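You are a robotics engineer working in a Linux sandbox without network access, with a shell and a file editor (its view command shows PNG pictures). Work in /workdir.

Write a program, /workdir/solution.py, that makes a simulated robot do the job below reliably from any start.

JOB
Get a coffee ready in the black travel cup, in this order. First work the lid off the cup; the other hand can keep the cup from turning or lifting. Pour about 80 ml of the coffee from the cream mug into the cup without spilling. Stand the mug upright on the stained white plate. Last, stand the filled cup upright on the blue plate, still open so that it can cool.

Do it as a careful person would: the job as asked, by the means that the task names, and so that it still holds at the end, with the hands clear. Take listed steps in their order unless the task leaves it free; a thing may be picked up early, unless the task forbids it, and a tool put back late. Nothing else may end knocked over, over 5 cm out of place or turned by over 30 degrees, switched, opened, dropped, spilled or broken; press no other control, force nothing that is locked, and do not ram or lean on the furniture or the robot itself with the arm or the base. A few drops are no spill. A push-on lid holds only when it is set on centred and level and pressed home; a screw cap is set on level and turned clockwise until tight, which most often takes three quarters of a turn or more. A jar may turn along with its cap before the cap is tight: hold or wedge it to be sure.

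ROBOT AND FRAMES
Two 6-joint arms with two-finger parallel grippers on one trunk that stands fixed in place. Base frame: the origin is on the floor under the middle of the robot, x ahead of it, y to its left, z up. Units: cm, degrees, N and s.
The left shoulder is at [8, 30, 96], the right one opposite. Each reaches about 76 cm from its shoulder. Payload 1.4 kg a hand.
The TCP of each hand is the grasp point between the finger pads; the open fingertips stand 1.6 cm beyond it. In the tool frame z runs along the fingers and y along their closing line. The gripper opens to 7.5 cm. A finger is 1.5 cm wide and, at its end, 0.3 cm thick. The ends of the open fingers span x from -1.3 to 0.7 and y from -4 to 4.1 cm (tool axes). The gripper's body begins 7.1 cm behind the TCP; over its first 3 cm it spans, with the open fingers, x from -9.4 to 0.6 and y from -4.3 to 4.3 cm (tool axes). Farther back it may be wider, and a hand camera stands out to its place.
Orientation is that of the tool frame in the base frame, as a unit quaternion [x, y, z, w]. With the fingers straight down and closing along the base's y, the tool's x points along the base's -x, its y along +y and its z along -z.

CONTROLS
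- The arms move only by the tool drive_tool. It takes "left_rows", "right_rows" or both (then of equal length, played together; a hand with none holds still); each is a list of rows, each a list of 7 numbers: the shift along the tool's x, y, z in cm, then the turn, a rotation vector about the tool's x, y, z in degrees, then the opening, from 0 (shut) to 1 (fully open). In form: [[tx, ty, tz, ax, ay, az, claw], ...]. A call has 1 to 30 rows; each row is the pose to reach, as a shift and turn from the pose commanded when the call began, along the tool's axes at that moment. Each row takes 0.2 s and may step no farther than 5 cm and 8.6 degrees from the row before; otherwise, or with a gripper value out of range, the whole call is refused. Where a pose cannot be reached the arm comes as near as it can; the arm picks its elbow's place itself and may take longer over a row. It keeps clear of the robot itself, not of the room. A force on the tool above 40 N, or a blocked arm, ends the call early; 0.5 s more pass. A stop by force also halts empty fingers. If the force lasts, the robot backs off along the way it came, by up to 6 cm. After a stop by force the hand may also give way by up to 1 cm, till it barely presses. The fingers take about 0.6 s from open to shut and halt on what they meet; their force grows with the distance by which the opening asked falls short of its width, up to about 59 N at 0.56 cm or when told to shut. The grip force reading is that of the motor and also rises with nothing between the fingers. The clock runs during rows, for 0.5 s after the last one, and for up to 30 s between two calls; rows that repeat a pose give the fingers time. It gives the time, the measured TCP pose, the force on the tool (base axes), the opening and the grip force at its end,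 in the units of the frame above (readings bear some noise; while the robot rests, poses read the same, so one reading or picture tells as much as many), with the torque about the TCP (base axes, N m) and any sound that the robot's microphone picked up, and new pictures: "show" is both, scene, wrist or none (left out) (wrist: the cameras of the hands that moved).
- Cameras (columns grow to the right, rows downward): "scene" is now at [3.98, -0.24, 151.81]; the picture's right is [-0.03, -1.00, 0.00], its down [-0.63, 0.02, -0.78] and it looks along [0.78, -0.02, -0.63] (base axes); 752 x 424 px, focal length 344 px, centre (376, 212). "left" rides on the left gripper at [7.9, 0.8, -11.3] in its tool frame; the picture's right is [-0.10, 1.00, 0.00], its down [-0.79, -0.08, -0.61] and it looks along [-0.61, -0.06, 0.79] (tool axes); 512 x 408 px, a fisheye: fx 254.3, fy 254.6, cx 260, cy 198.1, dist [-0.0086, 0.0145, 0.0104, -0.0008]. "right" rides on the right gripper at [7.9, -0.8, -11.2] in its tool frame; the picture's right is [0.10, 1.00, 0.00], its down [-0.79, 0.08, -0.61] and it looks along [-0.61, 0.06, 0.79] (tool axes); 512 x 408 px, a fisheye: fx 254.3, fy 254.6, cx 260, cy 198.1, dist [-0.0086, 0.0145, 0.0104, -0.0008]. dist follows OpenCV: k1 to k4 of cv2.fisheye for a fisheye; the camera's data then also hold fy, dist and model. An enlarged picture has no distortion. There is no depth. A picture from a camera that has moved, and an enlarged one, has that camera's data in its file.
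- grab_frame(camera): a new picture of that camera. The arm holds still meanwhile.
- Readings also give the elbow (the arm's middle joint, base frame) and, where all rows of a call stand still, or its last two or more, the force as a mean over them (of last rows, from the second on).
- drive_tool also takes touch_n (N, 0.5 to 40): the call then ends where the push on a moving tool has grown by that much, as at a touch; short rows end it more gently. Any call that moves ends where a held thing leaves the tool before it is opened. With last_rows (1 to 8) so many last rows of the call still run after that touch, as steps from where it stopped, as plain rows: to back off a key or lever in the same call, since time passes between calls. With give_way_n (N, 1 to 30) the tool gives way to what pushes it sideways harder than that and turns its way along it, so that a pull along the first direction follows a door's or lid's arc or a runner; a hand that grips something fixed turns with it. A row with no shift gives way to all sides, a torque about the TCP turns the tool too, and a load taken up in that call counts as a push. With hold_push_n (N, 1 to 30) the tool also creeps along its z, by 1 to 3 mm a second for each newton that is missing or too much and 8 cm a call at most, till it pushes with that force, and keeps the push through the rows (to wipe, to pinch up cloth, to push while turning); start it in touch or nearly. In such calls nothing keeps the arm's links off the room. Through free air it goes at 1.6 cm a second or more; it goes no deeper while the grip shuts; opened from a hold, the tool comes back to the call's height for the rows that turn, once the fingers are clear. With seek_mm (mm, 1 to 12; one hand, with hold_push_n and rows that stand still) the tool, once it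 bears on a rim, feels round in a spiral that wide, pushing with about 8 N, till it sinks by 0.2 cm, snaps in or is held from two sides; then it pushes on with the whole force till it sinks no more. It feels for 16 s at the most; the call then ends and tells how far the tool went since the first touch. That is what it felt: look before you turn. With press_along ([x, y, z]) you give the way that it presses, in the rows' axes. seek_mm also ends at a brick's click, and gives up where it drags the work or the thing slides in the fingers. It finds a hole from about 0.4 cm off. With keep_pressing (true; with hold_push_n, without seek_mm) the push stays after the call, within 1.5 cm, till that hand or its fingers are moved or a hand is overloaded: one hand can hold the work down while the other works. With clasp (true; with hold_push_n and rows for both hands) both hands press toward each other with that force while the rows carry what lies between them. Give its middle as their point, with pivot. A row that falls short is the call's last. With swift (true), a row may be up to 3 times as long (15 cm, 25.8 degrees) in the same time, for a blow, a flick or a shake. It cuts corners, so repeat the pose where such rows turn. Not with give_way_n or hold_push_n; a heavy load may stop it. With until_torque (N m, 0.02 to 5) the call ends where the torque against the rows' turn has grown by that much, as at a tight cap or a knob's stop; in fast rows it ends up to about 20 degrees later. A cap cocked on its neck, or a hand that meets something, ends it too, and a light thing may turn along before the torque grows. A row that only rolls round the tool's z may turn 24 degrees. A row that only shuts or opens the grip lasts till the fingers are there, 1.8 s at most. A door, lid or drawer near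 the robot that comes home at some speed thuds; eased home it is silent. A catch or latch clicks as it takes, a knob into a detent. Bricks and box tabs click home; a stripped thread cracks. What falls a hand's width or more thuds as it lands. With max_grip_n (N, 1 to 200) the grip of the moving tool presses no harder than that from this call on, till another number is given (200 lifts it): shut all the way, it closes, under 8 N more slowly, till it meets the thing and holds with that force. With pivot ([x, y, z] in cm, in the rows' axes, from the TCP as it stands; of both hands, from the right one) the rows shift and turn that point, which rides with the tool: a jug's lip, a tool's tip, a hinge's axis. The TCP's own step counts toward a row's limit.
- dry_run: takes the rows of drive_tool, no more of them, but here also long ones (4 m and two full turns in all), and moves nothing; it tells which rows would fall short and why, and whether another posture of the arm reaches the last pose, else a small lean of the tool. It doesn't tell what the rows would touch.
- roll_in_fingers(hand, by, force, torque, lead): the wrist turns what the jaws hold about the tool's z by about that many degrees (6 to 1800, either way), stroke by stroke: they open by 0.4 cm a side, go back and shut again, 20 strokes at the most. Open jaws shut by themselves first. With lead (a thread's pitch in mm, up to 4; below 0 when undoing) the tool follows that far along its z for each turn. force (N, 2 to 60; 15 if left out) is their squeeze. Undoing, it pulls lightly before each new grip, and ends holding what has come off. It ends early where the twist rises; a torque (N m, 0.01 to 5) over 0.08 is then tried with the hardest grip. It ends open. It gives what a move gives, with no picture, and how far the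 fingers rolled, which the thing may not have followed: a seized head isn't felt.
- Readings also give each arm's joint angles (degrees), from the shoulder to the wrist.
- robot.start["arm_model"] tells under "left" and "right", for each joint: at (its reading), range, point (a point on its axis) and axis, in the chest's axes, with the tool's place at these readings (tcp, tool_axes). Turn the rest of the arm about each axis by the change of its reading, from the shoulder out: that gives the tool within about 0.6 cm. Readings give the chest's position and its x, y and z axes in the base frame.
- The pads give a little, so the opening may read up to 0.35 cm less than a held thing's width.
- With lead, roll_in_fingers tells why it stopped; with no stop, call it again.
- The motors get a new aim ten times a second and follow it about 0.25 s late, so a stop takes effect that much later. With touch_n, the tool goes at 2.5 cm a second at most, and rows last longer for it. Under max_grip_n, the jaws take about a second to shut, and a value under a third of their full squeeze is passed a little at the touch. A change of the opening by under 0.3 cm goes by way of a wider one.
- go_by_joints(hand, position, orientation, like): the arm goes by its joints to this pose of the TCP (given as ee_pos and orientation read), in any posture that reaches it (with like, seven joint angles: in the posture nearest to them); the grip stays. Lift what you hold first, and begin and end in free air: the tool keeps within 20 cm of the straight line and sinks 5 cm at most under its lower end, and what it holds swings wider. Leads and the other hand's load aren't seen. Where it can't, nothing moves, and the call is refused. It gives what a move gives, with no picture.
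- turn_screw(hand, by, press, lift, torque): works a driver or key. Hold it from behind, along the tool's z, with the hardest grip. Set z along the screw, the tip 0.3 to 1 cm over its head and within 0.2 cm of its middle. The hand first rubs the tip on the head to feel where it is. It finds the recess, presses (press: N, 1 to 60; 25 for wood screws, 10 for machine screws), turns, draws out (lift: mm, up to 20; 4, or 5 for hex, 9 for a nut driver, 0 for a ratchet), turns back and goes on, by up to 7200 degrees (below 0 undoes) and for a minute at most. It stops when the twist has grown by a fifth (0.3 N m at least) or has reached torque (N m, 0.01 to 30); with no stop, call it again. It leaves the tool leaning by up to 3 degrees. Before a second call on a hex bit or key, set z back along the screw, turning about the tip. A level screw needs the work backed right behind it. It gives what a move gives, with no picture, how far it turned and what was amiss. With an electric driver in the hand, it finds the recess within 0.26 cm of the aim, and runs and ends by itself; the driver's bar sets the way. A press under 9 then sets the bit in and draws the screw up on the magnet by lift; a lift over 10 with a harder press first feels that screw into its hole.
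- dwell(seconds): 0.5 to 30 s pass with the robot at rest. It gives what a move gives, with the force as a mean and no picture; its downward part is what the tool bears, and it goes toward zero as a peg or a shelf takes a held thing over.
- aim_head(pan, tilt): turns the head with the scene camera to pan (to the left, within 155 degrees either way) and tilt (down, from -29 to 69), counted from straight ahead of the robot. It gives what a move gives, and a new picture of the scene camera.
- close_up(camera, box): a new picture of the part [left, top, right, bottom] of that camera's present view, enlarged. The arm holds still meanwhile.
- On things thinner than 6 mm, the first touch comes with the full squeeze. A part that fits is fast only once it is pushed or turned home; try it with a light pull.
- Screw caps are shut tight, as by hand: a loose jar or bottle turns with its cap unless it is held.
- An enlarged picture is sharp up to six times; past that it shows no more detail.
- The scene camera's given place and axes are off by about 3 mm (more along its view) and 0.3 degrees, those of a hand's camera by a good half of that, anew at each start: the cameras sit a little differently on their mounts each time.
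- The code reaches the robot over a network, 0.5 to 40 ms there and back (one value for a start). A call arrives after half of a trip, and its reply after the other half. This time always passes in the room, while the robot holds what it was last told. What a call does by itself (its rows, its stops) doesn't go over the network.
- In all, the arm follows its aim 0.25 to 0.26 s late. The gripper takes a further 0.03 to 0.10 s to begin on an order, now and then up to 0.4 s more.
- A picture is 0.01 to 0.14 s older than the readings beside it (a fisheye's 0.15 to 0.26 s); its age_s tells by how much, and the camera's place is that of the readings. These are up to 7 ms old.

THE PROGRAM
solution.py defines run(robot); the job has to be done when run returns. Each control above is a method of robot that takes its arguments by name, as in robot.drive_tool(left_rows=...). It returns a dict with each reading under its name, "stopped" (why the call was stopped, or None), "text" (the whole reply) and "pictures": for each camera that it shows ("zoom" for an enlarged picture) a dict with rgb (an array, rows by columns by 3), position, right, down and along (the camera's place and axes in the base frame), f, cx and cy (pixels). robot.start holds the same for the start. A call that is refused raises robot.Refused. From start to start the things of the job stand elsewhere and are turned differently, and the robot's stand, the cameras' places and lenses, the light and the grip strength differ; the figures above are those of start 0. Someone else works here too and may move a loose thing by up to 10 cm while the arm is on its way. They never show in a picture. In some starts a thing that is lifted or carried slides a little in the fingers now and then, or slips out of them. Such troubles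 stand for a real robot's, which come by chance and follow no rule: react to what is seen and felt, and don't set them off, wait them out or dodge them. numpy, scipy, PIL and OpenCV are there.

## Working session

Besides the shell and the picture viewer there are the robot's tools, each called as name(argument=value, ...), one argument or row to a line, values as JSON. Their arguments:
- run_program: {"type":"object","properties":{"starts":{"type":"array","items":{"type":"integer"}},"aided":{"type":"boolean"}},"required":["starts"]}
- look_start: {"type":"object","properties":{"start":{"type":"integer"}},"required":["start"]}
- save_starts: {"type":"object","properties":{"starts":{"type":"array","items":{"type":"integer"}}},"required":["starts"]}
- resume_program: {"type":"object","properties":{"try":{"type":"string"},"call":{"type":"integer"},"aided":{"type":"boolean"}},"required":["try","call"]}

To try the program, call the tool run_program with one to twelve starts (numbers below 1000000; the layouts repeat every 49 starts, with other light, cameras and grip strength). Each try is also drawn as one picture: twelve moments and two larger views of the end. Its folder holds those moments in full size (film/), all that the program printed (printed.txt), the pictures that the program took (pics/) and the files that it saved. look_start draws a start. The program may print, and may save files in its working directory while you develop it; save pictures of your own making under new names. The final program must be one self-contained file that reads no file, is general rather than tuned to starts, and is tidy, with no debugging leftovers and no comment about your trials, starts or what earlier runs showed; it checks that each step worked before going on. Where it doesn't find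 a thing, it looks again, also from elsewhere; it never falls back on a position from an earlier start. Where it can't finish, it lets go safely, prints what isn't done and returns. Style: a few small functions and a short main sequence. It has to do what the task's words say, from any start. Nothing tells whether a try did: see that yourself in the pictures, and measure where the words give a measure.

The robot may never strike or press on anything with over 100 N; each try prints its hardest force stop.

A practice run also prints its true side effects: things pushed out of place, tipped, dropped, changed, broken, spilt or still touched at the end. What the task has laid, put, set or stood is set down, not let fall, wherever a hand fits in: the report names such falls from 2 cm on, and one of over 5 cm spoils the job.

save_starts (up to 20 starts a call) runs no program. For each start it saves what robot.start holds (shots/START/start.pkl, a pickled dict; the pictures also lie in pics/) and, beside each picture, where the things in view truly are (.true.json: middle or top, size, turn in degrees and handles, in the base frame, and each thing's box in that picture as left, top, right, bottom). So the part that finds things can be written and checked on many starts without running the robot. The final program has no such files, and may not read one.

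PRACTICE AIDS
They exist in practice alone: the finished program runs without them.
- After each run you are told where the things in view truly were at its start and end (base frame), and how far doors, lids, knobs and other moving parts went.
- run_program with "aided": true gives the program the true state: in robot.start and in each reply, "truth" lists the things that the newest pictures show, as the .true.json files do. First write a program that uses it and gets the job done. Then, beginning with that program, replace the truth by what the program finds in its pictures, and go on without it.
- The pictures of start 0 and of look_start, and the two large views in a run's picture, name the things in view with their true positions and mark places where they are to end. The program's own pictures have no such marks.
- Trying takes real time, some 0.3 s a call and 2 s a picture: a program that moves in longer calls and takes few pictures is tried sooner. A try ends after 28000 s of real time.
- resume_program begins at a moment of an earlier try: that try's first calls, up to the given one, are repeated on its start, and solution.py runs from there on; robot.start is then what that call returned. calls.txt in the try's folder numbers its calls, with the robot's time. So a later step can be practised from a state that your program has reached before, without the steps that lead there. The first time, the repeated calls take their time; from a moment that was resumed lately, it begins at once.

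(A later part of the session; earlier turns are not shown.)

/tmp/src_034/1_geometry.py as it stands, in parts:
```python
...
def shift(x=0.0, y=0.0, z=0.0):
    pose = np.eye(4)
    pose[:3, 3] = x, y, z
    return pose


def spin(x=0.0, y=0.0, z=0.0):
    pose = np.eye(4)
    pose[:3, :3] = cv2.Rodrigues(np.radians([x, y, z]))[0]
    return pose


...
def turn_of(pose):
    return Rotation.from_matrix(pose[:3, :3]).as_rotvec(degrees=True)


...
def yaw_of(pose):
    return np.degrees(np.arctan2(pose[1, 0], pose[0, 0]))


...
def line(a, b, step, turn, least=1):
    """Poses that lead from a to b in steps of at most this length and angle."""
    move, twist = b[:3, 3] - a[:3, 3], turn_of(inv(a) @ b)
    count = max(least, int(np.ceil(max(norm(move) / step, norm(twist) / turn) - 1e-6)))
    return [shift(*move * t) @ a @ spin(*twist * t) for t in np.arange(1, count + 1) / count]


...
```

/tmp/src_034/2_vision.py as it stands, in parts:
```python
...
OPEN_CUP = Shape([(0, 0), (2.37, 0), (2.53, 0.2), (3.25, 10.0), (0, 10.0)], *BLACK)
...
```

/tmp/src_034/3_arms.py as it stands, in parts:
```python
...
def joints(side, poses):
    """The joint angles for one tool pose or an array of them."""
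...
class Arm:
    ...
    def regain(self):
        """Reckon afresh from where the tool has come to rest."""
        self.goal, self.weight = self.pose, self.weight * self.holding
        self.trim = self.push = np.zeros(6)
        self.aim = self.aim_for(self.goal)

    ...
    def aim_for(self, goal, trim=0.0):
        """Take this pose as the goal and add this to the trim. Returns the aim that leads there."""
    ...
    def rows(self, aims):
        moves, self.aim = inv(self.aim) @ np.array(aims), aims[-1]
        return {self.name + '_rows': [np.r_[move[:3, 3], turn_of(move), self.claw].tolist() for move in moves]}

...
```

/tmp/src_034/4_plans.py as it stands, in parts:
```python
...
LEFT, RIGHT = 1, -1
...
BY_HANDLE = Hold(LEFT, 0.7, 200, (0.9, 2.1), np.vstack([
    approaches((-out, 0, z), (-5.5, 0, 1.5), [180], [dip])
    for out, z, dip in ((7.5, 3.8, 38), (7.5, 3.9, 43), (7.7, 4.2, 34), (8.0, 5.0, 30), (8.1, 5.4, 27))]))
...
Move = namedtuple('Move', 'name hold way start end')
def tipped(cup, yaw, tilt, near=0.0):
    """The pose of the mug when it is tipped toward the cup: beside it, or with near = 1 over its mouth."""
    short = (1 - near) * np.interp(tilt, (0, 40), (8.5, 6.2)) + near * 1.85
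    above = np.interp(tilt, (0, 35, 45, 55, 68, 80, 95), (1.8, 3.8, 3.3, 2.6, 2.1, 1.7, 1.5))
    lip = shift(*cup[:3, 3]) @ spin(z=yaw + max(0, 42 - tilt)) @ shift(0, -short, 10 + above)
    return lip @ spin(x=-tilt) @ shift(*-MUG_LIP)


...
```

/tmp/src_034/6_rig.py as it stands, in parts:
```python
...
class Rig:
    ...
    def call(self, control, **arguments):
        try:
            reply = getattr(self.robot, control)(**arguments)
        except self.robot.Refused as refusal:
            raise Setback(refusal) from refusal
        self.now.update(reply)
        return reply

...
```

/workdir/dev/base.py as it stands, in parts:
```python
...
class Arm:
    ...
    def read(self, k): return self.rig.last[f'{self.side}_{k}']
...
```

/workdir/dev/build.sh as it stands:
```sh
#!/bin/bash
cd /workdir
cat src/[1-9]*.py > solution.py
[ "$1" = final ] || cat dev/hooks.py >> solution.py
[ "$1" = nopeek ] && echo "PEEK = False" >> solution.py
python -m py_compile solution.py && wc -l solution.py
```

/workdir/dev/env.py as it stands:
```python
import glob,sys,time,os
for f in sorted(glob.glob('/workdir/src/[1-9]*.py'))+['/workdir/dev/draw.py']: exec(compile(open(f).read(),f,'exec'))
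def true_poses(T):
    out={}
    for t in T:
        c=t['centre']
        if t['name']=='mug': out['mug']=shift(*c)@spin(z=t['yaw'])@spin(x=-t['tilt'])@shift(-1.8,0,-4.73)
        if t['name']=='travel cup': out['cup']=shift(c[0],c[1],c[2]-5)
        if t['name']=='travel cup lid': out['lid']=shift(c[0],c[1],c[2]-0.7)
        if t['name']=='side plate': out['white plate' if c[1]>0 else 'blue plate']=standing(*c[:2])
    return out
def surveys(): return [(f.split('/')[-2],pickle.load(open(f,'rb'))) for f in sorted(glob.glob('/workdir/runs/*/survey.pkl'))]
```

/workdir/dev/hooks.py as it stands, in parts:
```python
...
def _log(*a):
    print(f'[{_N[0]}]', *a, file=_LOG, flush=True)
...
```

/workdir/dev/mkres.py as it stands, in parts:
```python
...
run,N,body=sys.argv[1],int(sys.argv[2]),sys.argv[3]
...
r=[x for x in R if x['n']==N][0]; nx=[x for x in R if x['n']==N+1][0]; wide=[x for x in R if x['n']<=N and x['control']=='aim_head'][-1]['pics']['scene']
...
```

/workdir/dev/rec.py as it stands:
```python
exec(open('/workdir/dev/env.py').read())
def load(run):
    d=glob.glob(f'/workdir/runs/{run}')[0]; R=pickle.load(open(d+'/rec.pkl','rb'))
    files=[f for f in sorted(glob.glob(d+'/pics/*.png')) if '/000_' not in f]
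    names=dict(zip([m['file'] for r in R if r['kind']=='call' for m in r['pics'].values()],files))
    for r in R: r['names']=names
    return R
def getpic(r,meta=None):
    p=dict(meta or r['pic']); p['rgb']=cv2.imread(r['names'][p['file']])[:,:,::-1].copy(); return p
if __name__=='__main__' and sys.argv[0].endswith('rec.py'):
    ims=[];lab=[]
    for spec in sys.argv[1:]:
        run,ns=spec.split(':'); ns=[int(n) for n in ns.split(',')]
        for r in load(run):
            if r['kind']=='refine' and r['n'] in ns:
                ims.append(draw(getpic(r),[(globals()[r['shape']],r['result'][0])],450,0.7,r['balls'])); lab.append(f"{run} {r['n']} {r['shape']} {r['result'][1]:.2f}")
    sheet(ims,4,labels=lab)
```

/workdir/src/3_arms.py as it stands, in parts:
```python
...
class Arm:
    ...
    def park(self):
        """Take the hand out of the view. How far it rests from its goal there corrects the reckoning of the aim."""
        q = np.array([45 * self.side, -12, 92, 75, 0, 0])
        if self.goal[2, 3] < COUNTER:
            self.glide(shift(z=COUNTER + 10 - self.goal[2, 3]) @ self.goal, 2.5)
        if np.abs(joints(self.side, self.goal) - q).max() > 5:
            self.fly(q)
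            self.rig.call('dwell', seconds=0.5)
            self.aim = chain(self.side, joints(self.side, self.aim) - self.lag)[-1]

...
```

```bash
cd /workdir && ls -d runs/02[1-6]*| tr '\n' ' '; for r in runs/021* runs/022* runs/026*; do echo "## $r"; grep -v "note\|Trace\|^ " $r/log.txt | sed -e 's/  */ /g' -e 's/; the commanded pose is now the measured one//' -e 's/(left hand): the arm was//' | cut -c1-130 | head -34; done
```

```text
runs/021_start16 runs/022_start16 runs/023_start16 runs/024_start14 runs/025_start0 runs/025_start10 runs/025_start14 runs/025_start16 runs/026_start16 ## runs/021_start16
AttributeError: property 'pose' of 'Arm' object has no setter

[0] END real 0 sim 184.9
## runs/022_start16
[0] every row is in reach
[1] ok up lag 0.9 0.9 q [ 0.1 0.4 0.9 -0.6 0.3 -0.3]
[1] == 41.4 -9.1 6 95
[2] ok to lag 0.9 0.9 q [ 0.1 0.4 0.8 -0.5 0.3 -0.3]
[3] ok back lag 0.9 0.9 q [ 0.1 0.5 0.7 -0.5 0.3 -0.3]
[4] ok fwd8 lag 0.5 1.2 q [ 0.2 0.6 -0.4 0.7 -0.4 -0.4]
[5] ok back lag 0.3 0.7 q [-0.1 -0.6 0.5 -0.4 0.4 0.3]
[6] ok fwd20 lag 0.5 1.0 q [ 0.3 0.5 -0.4 0.6 -0.4 -0.4]
[7] ok back lag 0.4 0.9 q [ 0.1 -0.7 0.7 -0.8 -0.1 0.3]
[8] ok fwd0 lag 0.6 1.2 q [ 0.4 0.5 -0.2 0.5 -0.5 -0.5]
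[9] ok still lag 0.6 1.2 q [ 0.4 0.5 -0.2 0.7 -0.6 -0.4]
[10] ok slowup lag 0.5 0.6 q [ 0.2 0.3 0.8 -1. -0.5 -0.4]
[11] ok up lag 0.1 0.5 q [ 0.2 -0.2 0.6 -0.7 -0.3 -0.5]
[11] == 37.8 -9.5 6 95
[12] ok to lag 0.5 0.5 q [ 0.1 0.7 -0.2 -0.1 0.1 0.3]
[13] ok back lag 0.5 0.5 q [ 0.1 0.7 -0.1 -0.1 0.1 0.3]
[14] ok fwd8 lag 0.6 0.8 q [ 0.1 0.8 -0.3 0.1 -0.1 -0.3]
[15] ok back lag 0.2 0.6 q [ 0. -0.6 0.9 -0.7 0.2 0.3]
[16] ok fwd20 lag 0.6 0.9 q [ 0.2 0.6 0.1 -0.1 -0.4 -0.5]
[17] ok back lag 0.3 1.0 q [-0.3 -0.6 0.8 -0.9 0.6 0.4]
[18] ok fwd0 lag 0.4 0.9 q [ 0.3 0.5 -0.3 0.5 -0.5 -0.3]
[19] ok still lag 0.5 0.9 q [ 0.2 0.5 -0.3 0.6 -0.4 -0.2]
[20] ok slowup lag 0.4 0.3 q [ 0.2 0.4 0.4 -0.6 -0.4 -0.2]
[21] ok up lag 0.4 0.3 q [ 0.3 -0.1 0.8 -0.6 -0.4 -0.2]
[21] == 41.4 -9.1 6 115
[22] ok to lag 0.3 0.4 q [ 0.3 -0.1 -0.3 0.1 -0.6 0.2]
[23] ok back lag 0.4 0.4 q [ 0.3 -0.1 -0.3 0.1 -0.6 0.2]
[24] ok fwd8 lag 0.6 1.0 q [ 0.3 0.9 -0.6 0.7 -0.5 -0.2]
[25] ok back lag 0.2 0.4 q [-0.1 -0.3 0.4 -0.4 0.4 0.3]
[26] ok fwd20 lag 0.6 1.0 q [ 0.2 0.7 -0.3 0.7 -0.4 -0.2]
[27] ok back lag 0.3 0.5 q [-0.4 -0.6 0.6 -0.5 0.5 0.3]
[28] ok fwd0 lag 0.5 0.7 q [-0. 0.7 -0.2 0.2 0.2 -0.3]
[29] ok still lag 0.5 0.7 q [-0.1 0.7 -0.2 0.2 0.2 -0.3]
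[30] ok slowup lag 0.8 0.5 q [-0. 0.5 0.8 -0.9 0.2 -0.3]
## runs/026_start16
[1] fwd 1 4 11 None t 205.4 lag [ 0.53 -0.73 4.23] top [ 0.22 -0.68 6.16] [ 6.18 4. -4.16]
[2] back 1 1 8 None t 207.5 lag [ 0.8 -0.76 3.37] top [ 1.09 -0.8 4.43] [ 4.73 4.3 -3.81]
[3] fwd 1 3 10 None t 210.0 lag [ 0.57 -0.72 4.11] top [ 0.26 -0.67 6.04] [ 5.85 3.92 -3.57]
[4] back 1 1 8 None t 212.1 lag [ 0.72 -0.79 3.27] top [ 1.01 -0.83 4.33] [ 4.67 4.37 -3.74]
[5] fwd 1 2 9 None t 214.4 lag [ 0.39 -0.7 4.16] top [ 0.08 -0.65 6.09] [ 6.26 4.04 -4.16]
[6] back 1 1 8 None t 216.5 lag [ 0.81 -0.76 3.29] top [ 1.1 -0.8 4.35] [ 4.6 4.31 -3.73]
[7] fwd 1 1 8 None t 218.7 lag [ 0.53 -0.74 3.93] top [ 0.22 -0.69 5.86] [ 5.78 3.87 -3.91]
[8] back 1 1 8 None t 220.8 lag [ 0.71 -0.83 3.51] top [ 1. -0.87 4.57] [ 4.91 4.35 -3.9 ]
[9] fwd 0 0 6 None t 222.5 lag [ 0.11 -0.53 5.55] top [ 0.11 -0.53 5.55] [ 8.24 4.64 -5.43]
[10] back 1 1 8 None t 224.6 lag [ 0.7 -0.72 3.36] top [ 0.99 -0.76 4.42] [ 4.78 4.22 -3.87]
[11] fwd 3 0 9 stopped in row 9  blocked t 227.4 lag [ 1.05 -1.48 9.64] top [ 1.05 -1.48 9.64] [14.59 8.2 -9.47]
[11] t: 227.4
left_ee_pos: [48.53, 0.57, 103.07]
left_orientation: [0.701, 0.465, -0.028, 0.54]
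left_force: [0.7, 0.6, -1.5]
left_mean force: [3.74, -1.66, -3.46]
left_moment: [0.21, -0.03, -0.07]
left_gripper_width: 1.37
left_grasp_force: 60.4
left_joint angles: [30.6, 10.0, 0.0, 108.1, -0.5, 63.8, -66.3]
left_elbow: [11.89, 26.67, 122.08]
right_ee_pos: [23.96, -48.06, 108.55]
right_orientation: [0.373, 0.903, -0.082, 0.198]
right_force: [0.8, 0.3, -0.1]
right_mean force: [0.68, -0.31, 0.72]
right_moment: [0.01, -0.02, 0.02]
right_gripper_width: 7.48
right_grasp_force: 0.2
right_joint angles: [-45.2, -12.1, 0.0, 91.5, 75.9, 89.9, -0.2]
right_elbow: [3.57, -27.65, 121.67]
left joints allow a turn about the tool's z of: [50.0, -180.0]
chest position: [0.01, 0.01, 96.01]
chest axes: [[1.0, 0.0, -0.0001], [0.0, 1.0, 0.0], [0.0001, 0.0, 1.0]]
head pan, tilt: [0.0, 46.0]
```

```bash
cd /workdir && cat > /tmp/body.py <<'E'
def _body(rig):
    arm = rig.arms[LEFT]; arm.push = np.array([0,1,1,1,0,0]); rig.shapes['cup'] = OPEN_CUP
    arm.move = Move('mug', BY_HANDLE, None, None, None); cup = rig.room.poses['cup']; yaw = round(yaw_of(arm.carried) / 5) * 5
    def go(tag, tilt, still=1, slack=3, tail=(), step=0.7, **kw):
        aims = [arm.aim_for(g) for g in line(arm.goal, tipped(cup, yaw, tilt) @ arm.grasp, step, 4 * step)]
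        aims += [aims[-1]] * still
        if slack:
            arm.push = np.array([0, 1, 1, 1, 0, 0]); aims += [arm.aim_for(arm.goal)] * slack
        aims += [aims[-1] @ t for t in tail]
        t = rig.now['t']; r = rig.call('drive_tool', **arm.rows(aims), **kw); D = inv(arm.aim) @ arm.pose; p = arm.pose
        dt = rig.now['t'] - t; rig.call('dwell', seconds=1)
        _log(tag, tilt, len(aims), (r['stopped'] or 'ok')[:18], f'dt {dt:.1f} lag {norm(D[:3, 3]):.1f} {norm(turn_of(D)):.1f} dz {(p - arm.goal)[2, 3]:.1f} drift {norm((arm.pose - p)[:3, 3]):.2f}')
        if r['stopped']: arm.regain()
        return r['stopped']
    for tag, kw in [('asis', {}), ('00', dict(still=0, slack=0)), ('11', dict(slack=1)), ('01', dict(still=0, slack=1)), ('roll', dict(tail=[spin(z=-1.5)])),
                    ('side', dict(tail=[shift(z=-0.8)])), ('touch', dict(touch_n=40)), ('swift', dict(swift=True)), ('torque', dict(until_torque=5)), ('long', dict(slack=10))]:
        for tilt in 52, 48, 52:
            go(tag, tilt, **kw)
E
python dev/mkres.py 034_start20 218 /tmp/body.py nopeek
```

```text
1389 solution.py
```

resume_program(
  try="034_start20",
  call=218,
  aided=true,
)

```text
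start 20: the program ran to its end; ended at 504 s after 60 calls; force stops 0; side effects: used mug tipped; used mug is still touched; picture: runs/035_start20/film.png
truly, at the start (base frame, cm): travel cup middle [51.7, -10.2, 96.4], turned -178.0 degrees; mug middle [42.0, 4.7, 96.1], turned -77.0 degrees; side plate middle [47.7, 29.0, 92.4], turned -99.0 degrees; side plate middle [52.0, -30.7, 92.4], turned -93.0 degrees; travel cup lid middle [51.7, -10.2, 101.0], turned -178.0 degrees; coffee drawer middle [57.6, -43.5, 75.9], slid to 0.0 (shut 0.0, open 38.0); pod jar lid middle [69.0, 49.0, 102.8], turned -28.0 degrees; pod jar middle [69.0, 49.0, 97.5], turned -28.0 degrees
truly, at the end (base frame, cm): travel cup middle [40.9, -6.3, 96.4], turned 177.0 degrees; mug middle [49.9, -1.3, 98.4], turned 96.0 degrees; side plate middle [47.7, 29.0, 92.4], turned -99.0 degrees; side plate middle [52.0, -30.7, 92.4], turned -93.0 degrees; utensil drawer middle [57.6, 21.5, 75.9], slid to 0.0 (shut 0.0, open 38.0); coffee pod middle [66.5, 30.5, 93.6], turned -90.0 degrees; cereal bowl middle [79.0, 19.0, 94.8], turned -90.0 degrees; coffee pod middle [74.0, 30.5, 93.6], turned -50.0 degrees; sponge middle [88.0, 6.0, 93.0]; travel cup lid middle [55.2, 44.2, 92.1], turned -132.0 degrees; food can middle [73.0, 39.0, 96.8], turned -90.0 degrees; can lid middle [73.0, 39.0, 102.4], turned -90.0 degrees
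truly, parts that move: coffee drawer slides from 0 (shut) to 380 (open) mm: 0 at the start, 0 to 0 on the way, 0 at the end; utensil drawer slides from 0 (shut) to 380 (open) mm: 0 at the start, 0 to 0 on the way, 0 at the end
```

```bash
cd /workdir && grep -v note runs/035_start20/log.txt | cut -c1-120
```

```text
[2] asis 52 6 stopped in row 6 ( dt 2.3 lag 8.4 15.5 dz -3.9 drift 0.02
[4] asis 48 10 stopped in row 10  dt 3.0 lag 9.2 17.1 dz -4.8 drift 0.02
[6] asis 52 12 ok dt 2.9 lag 5.6 10.0 dz -1.3 drift 0.01
[8] 00 52 1 ok dt 0.7 lag 5.6 10.0 dz -1.3 drift 0.01
[10] 00 48 2 ok dt 0.9 lag 6.2 10.5 dz -0.9 drift 0.02
[12] 00 52 2 stopped in row 2 ( dt 1.4 lag 11.1 20.4 dz -4.8 drift 0.02
[14] 11 52 10 ok dt 2.5 lag 5.4 9.4 dz -1.2 drift 0.05
[16] 11 48 4 ok dt 1.4 lag 5.6 9.8 dz -1.4 drift 0.04
[18] 11 52 4 stopped in row 4 ( dt 1.9 lag 9.7 17.7 dz -5.2 drift 0.02
[20] 01 52 9 ok dt 2.4 lag 5.6 9.9 dz -1.3 drift 0.09
[22] 01 48 3 ok dt 1.2 lag 6.0 10.4 dz -1.8 drift 0.02
[24] 01 52 3 stopped in row 3 ( dt 1.7 lag 10.0 18.2 dz -5.5 drift 0.02
[26] roll 52 14 ok dt 3.4 lag 5.8 10.1 dz -1.5 drift 0.01
[28] roll 48 7 ok dt 2.0 lag 5.8 10.0 dz -1.6 drift 0.00
[30] roll 52 7 ok dt 2.0 lag 6.1 10.4 dz -1.8 drift 0.00
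[32] side 52 6 ok dt 1.7 lag 7.0 11.8 dz -2.6 drift 0.01
[34] side 48 7 ok dt 1.9 lag 6.7 11.1 dz -2.4 drift 0.01
[36] side 52 7 ok dt 1.9 lag 6.7 11.4 dz -2.3 drift 0.02
[38] touch 52 5 ok dt 1.6 lag 6.6 11.2 dz -2.2 drift 0.01
[40] touch 48 6 ok dt 2.2 lag 5.6 9.8 dz -1.5 drift 0.02
[42] touch 52 6 ok dt 3.0 lag 5.8 10.0 dz -1.4 drift 0.01
[44] swift 52 5 ok dt 1.6 lag 5.8 10.0 dz -1.5 drift 0.01
[46] swift 48 6 stopped in row 6 ( dt 2.3 lag 9.0 16.7 dz -4.6 drift 0.02
[48] swift 52 11 ok dt 2.8 lag 5.8 10.5 dz -1.5 drift 0.01
[50] torque 52 5 ok dt 1.6 lag 5.9 10.5 dz -1.5 drift 0.01
[52] torque 48 6 ok dt 1.7 lag 5.2 9.3 dz -1.1 drift 0.02
[54] torque 52 6 stopped in row 6 ( dt 2.2 lag 9.7 17.7 dz -5.2 drift 0.02
[56] long 52 19 stopped in row 19  dt 4.9 lag 9.4 17.4 dz -4.9 drift 0.02
[58] long 48 19 ok dt 4.3 lag 5.5 9.5 dz -1.3 drift 0.02
[60] long 52 13 stopped in row 13  dt 3.6 lag 9.7 17.6 dz -5.2 drift 0.02
[60] END real 450 sim 504.0
```

```bash
cd /workdir && python - <<'E'
s=open('/tmp/body.py').read()
s=s[:s.index("    for tag, kw in")]+'''    for tag, kw in [('touchlong', dict(touch_n=40, slack=6)), ('touch00', dict(touch_n=40, still=3, slack=0)), ('roll', dict(tail=[spin(z=-1.5)])), ('roll+', dict(tail=[spin(z=0.5)])),
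                    ('rollstill', dict(tail=[spin(z=-1.5)] * 5)), ('down', dict(tail=[shift(y=0.3)])), ('downstill', dict(tail=[shift(y=0.3)] * 5)), ('slow', dict(step=0.2))]:
        for tilt in 52, 47, 52, 48:
            go(tag, tilt, **kw)
'''
s=s.replace("seconds=1)","seconds=0.5)").replace("if r['stopped']: arm.regain()","if r['stopped']: arm.regain(); arm.aim = shift(z=-1.0) @ arm.aim")
open('/tmp/body.py','w').write(s)
E
python dev/mkres.py 034_start20 218 /tmp/body.py nopeek
```

```text
1389 solution.py
```

resume_program(
  try="034_start20",
  call=218,
  aided=true,
)

```text
start 20: the program ran to its end; ended at 522 s after 64 calls; force stops 0; side effects: used mug tipped; used mug is still touched; picture: runs/036_start20/film.png
truly, at the start (base frame, cm): travel cup middle [51.7, -10.2, 96.4], turned -178.0 degrees; mug middle [42.0, 4.7, 96.1], turned -77.0 degrees; side plate middle [47.7, 29.0, 92.4], turned -99.0 degrees; side plate middle [52.0, -30.7, 92.4], turned -93.0 degrees; travel cup lid middle [51.7, -10.2, 101.0], turned -178.0 degrees; coffee drawer middle [57.6, -43.5, 75.9], slid to 0.0 (shut 0.0, open 38.0); pod jar lid middle [69.0, 49.0, 102.8], turned -28.0 degrees; pod jar middle [69.0, 49.0, 97.5], turned -28.0 degrees
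truly, at the end (base frame, cm): travel cup middle [40.9, -6.3, 96.4], turned 177.0 degrees; mug middle [51.4, -2.4, 103.8], turned 96.0 degrees; side plate middle [47.7, 29.0, 92.4], turned -99.0 degrees; side plate middle [52.0, -30.7, 92.4], turned -93.0 degrees; coffee pod middle [66.5, 30.5, 93.6], turned -90.0 degrees; cereal bowl middle [79.0, 19.0, 94.8], turned -90.0 degrees; utensil drawer middle [57.6, 21.5, 75.9], slid to 0.0 (shut 0.0, open 38.0); coffee pod middle [74.0, 30.5, 93.6], turned -50.0 degrees; sponge middle [88.0, 6.0, 93.0]; can lid middle [73.0, 39.0, 102.4], turned -90.0 degrees; food can middle [73.0, 39.0, 96.8], turned -90.0 degrees; travel cup lid middle [55.2, 44.2, 92.1], turned -132.0 degrees
truly, parts that move: coffee drawer slides from 0 (shut) to 380 (open) mm: 0 at the start, 0 to 0 on the way, 0 at the end; utensil drawer slides from 0 (shut) to 380 (open) mm: 0 at the start, 0 to 0 on the way, 0 at the end
```

```bash
cd /workdir && grep -v note runs/036_start20/log.txt | cut -c1-120
```

```text
[2] touchlong 52 9 stopped in row 9 ( dt 4.1 lag 8.2 15.3 dz -3.7 drift 0.02
[4] touchlong 47 13 ok dt 4.1 lag 4.5 9.7 dz -0.3 drift 0.02
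[6] touchlong 52 9 ok dt 3.6 lag 4.8 10.3 dz -0.5 drift 0.01
[8] touchlong 48 9 stopped in row 9 ( dt 3.3 lag 8.2 17.0 dz -3.8 drift 0.02
[10] touch00 52 9 stopped in row 9 ( dt 4.1 lag 10.0 20.4 dz -3.7 drift 0.01
[12] touch00 47 9 stopped in row 9 ( dt 4.2 lag 9.9 19.1 dz -2.9 drift 0.02
[14] touch00 52 8 stopped in row 8 ( dt 3.7 lag 10.1 19.9 dz -3.8 drift 0.01
[16] touch00 48 9 stopped in row 9 ( dt 4.3 lag 10.3 19.9 dz -3.1 drift 0.02
[18] roll 52 10 ok dt 2.6 lag 5.0 10.1 dz -0.7 drift 0.00
[20] roll 47 7 ok dt 1.9 lag 4.7 9.8 dz -0.6 drift 0.01
[22] roll 52 7 stopped in row 7 ( dt 2.4 lag 8.9 17.6 dz -4.3 drift 0.02
[24] roll 48 12 ok dt 2.9 lag 5.0 10.3 dz -0.8 drift 0.02
[26] roll+ 52 7 stopped in row 7 ( dt 2.4 lag 8.8 18.1 dz -4.3 drift 0.02
[28] roll+ 47 12 ok dt 2.9 lag 4.3 9.4 dz -0.2 drift 0.04
[30] roll+ 52 7 stopped in row 7 ( dt 2.4 lag 8.7 17.8 dz -4.2 drift 0.02
[32] roll+ 48 12 stopped in row 12  dt 3.4 lag 8.5 17.5 dz -4.1 drift 0.01
[34] rollstill 52 16 ok dt 3.7 lag 5.0 10.2 dz -0.6 drift 0.00
[36] rollstill 47 11 ok dt 2.7 lag 4.3 9.2 dz -0.2 drift 0.01
[38] rollstill 52 11 ok dt 2.7 lag 5.2 10.4 dz -0.9 drift 0.01
[40] rollstill 48 11 ok dt 2.8 lag 4.7 9.7 dz -0.5 drift 0.00
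[42] down 52 7 ok dt 1.9 lag 5.4 10.7 dz -0.8 drift 0.03
[44] down 47 7 ok dt 2.0 lag 5.2 10.3 dz -0.7 drift 0.07
[46] down 52 7 ok dt 2.0 lag 5.1 10.3 dz -0.5 drift 0.04
[48] down 48 7 ok dt 2.0 lag 5.0 10.1 dz -0.5 drift 0.01
[50] downstill 52 11 ok dt 2.8 lag 5.4 10.5 dz -0.8 drift 0.00
[52] downstill 47 11 ok dt 2.8 lag 4.7 9.6 dz -0.3 drift 0.01
[54] downstill 52 11 ok dt 2.8 lag 5.2 10.4 dz -0.7 drift 0.00
[56] downstill 48 11 ok dt 2.8 lag 4.8 9.7 dz -0.3 drift 0.01
[58] slow 52 9 ok dt 2.4 lag 4.6 9.8 dz -0.3 drift 0.01
[60] slow 47 11 ok dt 2.7 lag 4.7 9.9 dz -0.5 drift 0.01
[62] slow 52 11 stopped in row 11  dt 3.2 lag 8.7 17.7 dz -4.2 drift 0.01
[64] slow 48 27 ok dt 5.9 lag 4.3 9.3 dz -0.1 drift 0.01
[64] END real 674 sim 521.7
```

```bash
cd /workdir && cat > /tmp/lag4.py <<'E'
exec(open('/workdir/dev/env.py').read())
import re,pickle
np.set_printoptions(precision=1,suppress=True,linewidth=200)
for run in sys.argv[1:]:
    tags={int(m[1])-1:m[2]+' '+m[3]+' '+m[4] for m in re.finditer(r'\[(\d+)\] (\S+) (\d+) \d+ (ok|st)',open(f'/workdir/runs/{run}/log.txt').read())}
    out=[]
    for c in pickle.load(open(f'/workdir/runs/{run}/rec.pkl','rb')):
        if c['kind']=='call' and c['n'] in tags:
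            A=c['arms']['left']; out.append(tags[c['n']]+' '+' '.join('%.1f'%v for v in (joints(1,A['pose'])-joints(1,A['aim']))[1:]))
    for k in range(0,len(out),3): print(' | '.join(out[k:k+3]))
E
python /tmp/lag4.py 035_start20 036_start20
```

```text
asis 52 st 1.9 2.6 11.0 1.9 0.3 | asis 48 st 2.8 2.3 12.0 2.1 0.4 | asis 52 ok 1.6 1.8 6.5 1.2 0.1
00 52 ok 1.6 1.8 6.5 1.2 0.1 | 00 48 ok 1.6 2.6 6.3 2.0 0.4 | 00 52 st 4.4 2.1 13.5 1.6 -0.7
11 52 ok 1.6 1.9 5.9 1.1 0.5 | 11 48 ok 1.7 1.9 6.1 1.6 0.2 | 11 52 st 2.8 2.9 12.0 1.9 0.0
01 52 ok 1.8 1.5 6.7 0.8 0.3 | 01 48 ok 2.1 1.9 6.4 1.3 0.3 | 01 52 st 3.1 2.8 12.2 1.8 -0.0
roll 52 ok 2.0 1.6 6.6 1.1 0.4 | roll 48 ok 2.0 1.9 6.4 1.1 0.9 | roll 52 ok 2.0 2.0 6.5 1.1 0.4
side 52 ok 3.6 1.6 6.7 1.3 0.1 | side 48 ok 3.6 1.4 6.1 1.3 0.3 | side 52 ok 3.4 1.3 6.6 1.5 0.1
touch 52 ok 1.9 2.5 6.8 1.1 0.1 | touch 48 ok 1.9 1.8 6.2 1.0 0.4 | touch 52 ok 1.7 1.9 6.4 1.2 0.4
swift 52 ok 1.7 2.0 6.3 1.2 0.4 | swift 48 st 2.6 2.5 11.5 1.5 -0.1 | swift 52 ok 1.8 1.6 7.0 1.5 0.3
torque 52 ok 1.9 1.6 6.9 1.5 0.3 | torque 48 ok 1.9 1.3 6.1 1.1 0.3 | torque 52 st 2.8 2.9 11.9 2.1 -0.1
long 52 st 3.0 2.3 12.0 1.7 0.1 | long 48 ok 1.7 1.9 5.9 1.3 0.3 | long 52 st 2.9 3.0 11.6 2.2 0.1
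touchlong 52 st 1.7 2.6 11.0 1.8 0.3 | touchlong 47 ok 1.7 -0.5 8.5 1.6 0.3 | touchlong 52 ok 1.6 -0.2 8.9 1.4 0.4
touchlong 48 st 2.6 0.5 13.8 1.9 0.3 | touch00 52 st 4.0 -0.1 16.3 1.8 -0.4 | touch00 47 st 3.2 1.7 14.3 2.6 0.6
touch00 52 st 4.0 0.5 15.2 1.9 -0.5 | touch00 48 st 3.6 1.5 14.7 2.7 0.5 | roll 52 ok 1.7 0.1 8.4 1.0 0.7
roll 47 ok 1.7 -0.0 8.3 0.9 0.4 | roll 52 st 2.5 1.2 13.9 1.7 0.6 | roll 48 ok 1.5 0.2 8.6 1.3 0.4
roll+ 52 st 2.7 0.6 14.8 1.5 -0.0 | roll+ 47 ok 1.8 -0.5 8.0 1.2 -0.2 | roll+ 52 st 2.7 0.6 14.4 1.9 -0.3
roll+ 48 st 2.6 0.8 13.9 1.9 -0.4 | rollstill 52 ok 1.5 0.1 8.7 1.6 0.9 | rollstill 47 ok 1.5 -0.2 8.0 1.7 0.6
rollstill 52 ok 1.6 0.5 8.3 1.4 0.5 | rollstill 48 ok 1.3 0.2 8.3 1.4 0.8 | down 52 ok 1.5 0.6 8.6 1.2 0.4
down 47 ok 1.3 0.8 8.2 1.3 0.4 | down 52 ok 1.5 0.4 8.3 1.6 0.2 | down 48 ok 1.4 0.5 8.1 1.6 0.1
downstill 52 ok 1.4 1.0 8.1 1.4 0.2 | downstill 47 ok 1.5 0.3 7.9 1.4 0.3 | downstill 52 ok 1.6 0.4 8.4 1.5 0.3
downstill 48 ok 1.4 0.4 7.8 1.3 0.2 | slow 52 ok 1.5 -0.2 8.6 1.5 0.4 | slow 47 ok 1.5 -0.0 8.3 1.9 0.2
slow 52 st 2.4 0.9 14.3 2.2 0.1 | slow 48 ok 1.4 -0.3 8.2 1.3 0.2
```

```bash
cd /workdir && wc -l src/*.py dev/hooks.py && cat src/1_geometry.py src/3_arms.py
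```

```text
   90 src/1_geometry.py
  317 src/2_vision.py
  180 src/3_arms.py
  271 src/4_plans.py
  133 src/6_rig.py
  307 src/7_steps.py
   90 dev/hooks.py
 1388 total
"""Open the travel cup, pour 80 ml of coffee into it, and stand mug and cup on their plates.

Lengths are in cm and angles in degrees. A pose is a 4 x 4 matrix in the base frame. A thing's
own frame lies in the middle of its foot with z up; the mug's x points along its handle.
"""
from collections import Counter, namedtuple
from itertools import product
from operator import itemgetter

import cv2
import numpy as np
from numpy.linalg import inv, norm
from scipy.optimize import least_squares
from scipy.spatial.transform import Rotation

PORTION = 80.0  # ml
ENOUGH = 73.0  # ml; with less the cup is topped up
WEIR = 100.0  # ml a second over the mug's lip when the coffee stands 1 cm above it
COUNTER = 91.4  # height of the worktop
PLATE_WELL = 0.7  # height of a plate's middle over the worktop
FREE_DEPTH = 28  # behind this much of the worktop the kitchen's other things begin
CUP_TAPER = 0.145  # growth of the cup's width with height
MUG_BORE, MUG_MOUTH, MUG_FLOOR, MUG_TOP = 3.41, 3.52, 0.68, 9.5
MUG_LIP = np.array([0, 3.7, MUG_TOP])


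class Setback(Exception):
    """A step did not work out and has to be tried afresh."""


# ---------------------------------------------------------------- poses

def unit(v):
    return v / (norm(v, axis=-1, keepdims=True) + 1e-12)


def shift(x=0.0, y=0.0, z=0.0):
    pose = np.eye(4)
    pose[:3, 3] = x, y, z
    return pose


def spin(x=0.0, y=0.0, z=0.0):
    pose = np.eye(4)
    pose[:3, :3] = cv2.Rodrigues(np.radians([x, y, z]))[0]
    return pose


def about(point, turn):
    return shift(*point) @ spin(*turn) @ shift(*-point)


def turn_of(pose):
    return Rotation.from_matrix(pose[:3, :3]).as_rotvec(degrees=True)


def tilt_of(pose):
    return np.degrees(np.arccos(np.clip(pose[2, 2], -1, 1)))


def yaw_of(pose):
    return np.degrees(np.arctan2(pose[1, 0], pose[0, 0]))


def wrap(angle):
    return (angle + 180) % 360 - 180


def apply(pose, points):
    return np.asarray(points) @ pose[:3, :3].T + pose[:3, 3]


def standing(x, y, yaw=0.0, height=0.0):
    return shift(x, y, COUNTER + height) @ spin(z=yaw)


def apart(a, b):
    return norm(a[:2, 3] - b[:2, 3])


def line(a, b, step, turn, least=1):
    """Poses that lead from a to b in steps of at most this length and angle."""
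    move, twist = b[:3, 3] - a[:3, 3], turn_of(inv(a) @ b)
    count = max(least, int(np.ceil(max(norm(move) / step, norm(twist) / turn) - 1e-6)))
    return [shift(*move * t) @ a @ spin(*twist * t) for t in np.arange(1, count + 1) / count]


HOVER, LID_SEAT, PAD = shift(z=2.3), shift(z=8.9), shift(-0.3, 0, 0.7)


# ---------------------------------------------------------------- arms

AXES = np.eye(3)[[2, 1, 1, 1, 2, 0]]
LINKS = [shift(2), shift(z=26.4) @ spin(y=-103.76), shift(25.22) @ spin(y=13.76), shift(7.4), shift(),
         spin(y=90) @ shift(4.44, 0, 16.6)]
LOWEST, HIGHEST = np.array([(-120, 120), (-70, 110), (26, 172), (-87.5, 87.5), (-86, 86), (-117.5, 117.5)]).T
STIFFNESS = np.radians([8000, 8000, 8000, 1000, 1000, 1000])  # N cm a degree
FRICTION = np.array([0.2, 0.55, 0.45, 0.4, 0.35, 0.3])  # degrees by which a moving joint trails its aim
PALM = np.array([(x, y, -8.6, 2.8) for x in (-2, -7) for y in (-2.3, 2.3)] + [
    (-4.4, 0, -13, 3.8), (-4.4, 0, -18, 4.5), (2.5, 0, -10, 1.6), (5.5, 0, -11, 1.6), (8.7, 0, -12.3, 2.1)])
HAND = np.vstack([PALM, [(x, sign * y, z, r) for sign in (-1, 1) for x, y, z, r in
                         [(-1.5, 4.2, -1.8, 1.4), (-1.4, 5.6, -5.8, 2), (-5.5, 5.6, -5.8, 2)]]])


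def chain(side, q):
    """The frames of the six joints, and last that of the tool."""
    frames = [shift(6, 30 * side, 96)]
    for axis, angle, link in zip(AXES, q, LINKS):
        frames.append(frames[-1] @ spin(*axis * angle) @ link)
    return np.array(frames)


def joints(side, poses):
    """The joint angles for one tool pose or an array of them."""
    x, y, z, _ = np.moveaxis(poses @ inv(LINKS[-1])[:, 3] - [6, 30 * side, 96, 0], -1, 0)
    pan, rows = np.arctan2(y, x), np.moveaxis(poses, (-2, -1), (0, 1))
    ahead, across = rows[0] * np.cos(pan) + rows[1] * np.sin(pan), rows[1] * np.cos(pan) - rows[0] * np.sin(pan)
    pitch = np.arctan2(-rows[2, 2], ahead[2])
    out, up = np.hypot(x, y) - 2 - 7.4 * np.cos(pitch), z + 7.4 * np.sin(pitch)
    bend = np.arccos(np.clip((out ** 2 + up ** 2 - 26.4 ** 2 - 25.22 ** 2) / (2 * 26.4 * 25.22), -1, 0.962))
    lean = np.arctan2(out, up) - np.arctan2(25.22 * np.sin(bend), 26.4 + 25.22 * np.cos(bend))
    q = pan, lean, bend, pitch - lean - bend, np.arcsin(np.clip(across[2], -1, 1)), np.arctan2(*across[:2])
    return np.degrees(np.stack(q, -1)) + [0, 0, 13.76, 76.24, 0, 0]


def balls_at(pose, balls):
    return np.c_[apply(pose, balls[:, :3]), balls[:, 3]]


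def raised(side, q):
    """The posture with shoulder and elbow lifted until the hand passes over all that stands on the worktop."""
    for angle in np.arange(0, 40, 0.5):
        high = np.clip(q - angle * np.array([0, 1, np.interp(q[2], (90, 140), (0, 1)), 0, 0, 0]), LOWEST, HIGHEST)
        if (balls_at(chain(side, high)[-1], HAND) @ [0, 0, 1, -1]).min() > COUNTER + 16:
            break
    return high


def paced(side, start, goals):
    """The goals with more between them where elbow or wrist is nearly straight: there the hand strays when hurried."""
    poses = np.array([start, *goals])
    strain = 1 / np.maximum(np.sin(np.radians(joints(side, poses)[:, [2, 4]] + [-13.76, 90])), 0.25)
    counts = 1 + np.int32(np.abs(np.diff(strain, axis=0)).max(1) / 0.1)
    return [pose for a, b, count in zip(poses, poses[1:], counts) for pose in line(a, b, np.inf, np.inf, count)]


class Arm:
    """goal: where the tool is meant to be. aim: what the soft joints are told in order to get it there.

    The two differ by the sag under the weight in the hand, by a push against friction and by a trim.
    """

    def __init__(self, rig, name, side):
        self.rig, self.name, self.side = rig, name, side
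        self.claw, self.weight, self.weight_at, self.droop = 1.0, 0.0, np.zeros(3), 0.0
        self.move = self.grasp = self.load = self.way_out = None
        self.camera_shifts = []
        self.regain()

    @property
    def pose(self):
        turn = Rotation.from_quat(self.rig.now[self.name + '_orientation']).as_rotvec(degrees=True)
        return shift(*self.rig.now[self.name + '_ee_pos']) @ spin(*turn)

    @property
    def width(self):
        return self.rig.now[self.name + '_gripper_width']

    @property
    def holding(self):
        return self.move is not None and self.move.hold.widths[0] < self.width < self.move.hold.widths[1]

    @property
    def carried(self):
        return self.goal @ inv(self.grasp)

    @property
    def sag(self):
        """How much lower than it is meant to the load may hang."""
        return self.droop / 6 + self.weight / 8

    @property
    def lag(self):
        return joints(self.side, self.goal) - joints(self.side, self.pose)

    def regain(self):
        """Reckon afresh from where the tool has come to rest."""
        self.goal, self.weight = self.pose, self.weight * self.holding
        self.trim = self.push = np.zeros(6)
        self.aim = self.aim_for(self.goal)

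    def body(self):
        """Balls that fill the arm, the hand and the fingers."""
        fingers = [(-0.2 - 0.4 * back, sign * (self.width / 2 + 0.2 + 0.24 * back), 1.4 - back, 0.45 + 0.25 * back)
                   for back in np.arange(0, 7.5, 0.6) for sign in (-1, 1)]
        bends = chain(self.side, joints(self.side, self.pose))[1:5, :3, 3]
        links = np.linspace(bends[:-1], bends[1:], 6, endpoint=False).reshape(-1, 3)
        return np.vstack([balls_at(self.pose, np.vstack([PALM, fingers])), np.c_[links, np.full(len(links), 5)]])

    def aim_for(self, goal, trim=0.0):
        """Take this pose as the goal and add this to the trim. Returns the aim that leads there."""
        q = joints(self.side, goal)
        self.push = np.clip(self.push + 10 * (q - joints(self.side, self.goal) + trim), -1, 1)
        self.goal, self.trim = goal, self.trim + trim
        frames = chain(self.side, q)[:6]
        axes = np.einsum('kij,kj->ki', frames[:, :3, :3], AXES)
        sag = self.weight * np.cross(axes, apply(goal, self.weight_at) - frames[:, :3, 3])[:, 2] / STIFFNESS
        q += sag + self.trim + self.push * FRICTION * (1 + self.weight / 10)
        return chain(self.side, np.clip(q, LOWEST, HIGHEST))[-1]

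    def rows(self, aims):
        moves, self.aim = inv(self.aim) @ np.array(aims), aims[-1]
        return {self.name + '_rows': [np.r_[move[:3, 3], turn_of(move), self.claw].tolist() for move in moves]}

    def follow(self, goals, weight=None, brisk=False):
        """Pass through the goals, one a row, while the weight that the arm allows for changes to the given one.

        A heavy load is left resting on the joints' friction: an arm that ends far below its aim counts as blocked.
        """
        goals, aims = goals if brisk else paced(self.side, self.goal, goals), [self.aim]
        weights = np.linspace(self.weight, self.weight if weight is None else weight, len(goals) + 1)
        for goal, self.weight in zip(goals, weights[1:]):
            aims += line(aims[-1], self.aim_for(goal), 4.8, 8.5)
        if self.weight > 3:
            self.push = np.array([0, 1, 1, 1, 0, 0])
            aims += [aims[-1]] + [self.aim_for(self.goal)] * 3
        for k in range(1, len(aims), 30):
            self.rig.drive(**self.rows(aims[k:k + 30]))

    def glide(self, goal, step=1.2, weight=None):
        self.follow(line(self.goal, goal, step, 4 * step, 1 if weight is None else 5), weight)

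    def settle(self, tolerance=0.12):
        """Trim the aim until the tool reads its goal."""
        for _ in range(4):
            if np.abs((inv(self.goal) @ self.pose)[:3, 3] / [2, 1, 2]).max() < tolerance:
                return
            self.rig.drive(**self.rows([self.aim_for(self.goal, np.clip(0.8 * self.lag, -1.2, 1.2))] * 2))

    def relax(self):
        """Stop pushing: take the place where the tool is as its goal."""
        self.trim = np.zeros(6)
        self.glide(self.pose)

    def swing(self, *postures):
        self.trim, path = np.zeros(6), [joints(self.side, self.goal)]
        for q in postures:
            count = 2 + int(np.abs(q - path[-1]) @ [1.3, 1.3, 1, 1, 1, 1] / 5.8)
            path += list(np.linspace(path[-1], q, count)[1:])
        self.follow([chain(self.side, q)[-1] for q in path[1:]])

    def fly(self, q):
        """Take the empty hand up and across until it hovers over this posture."""
        self.swing(*[raised(self.side, p) for p in np.linspace(joints(self.side, self.goal), q, 7)])

    def park(self):
        """Take the hand out of the view. How far it rests from its goal there corrects the reckoning of the aim."""
        q = np.array([45 * self.side, -12, 92, 75, 0, 0])
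        if self.goal[2, 3] < COUNTER:
            self.glide(shift(z=COUNTER + 10 - self.goal[2, 3]) @ self.goal, 2.5)
        if np.abs(joints(self.side, self.goal) - q).max() > 5:
            self.fly(q)
            self.rig.call('dwell', seconds=0.5)
            self.aim = chain(self.side, joints(self.side, self.aim) - self.lag)[-1]

    def grip(self, claw, force=200):
        self.claw = claw
        self.rig.drive(**self.rows([self.aim] * 3), max_grip_n=force)
```

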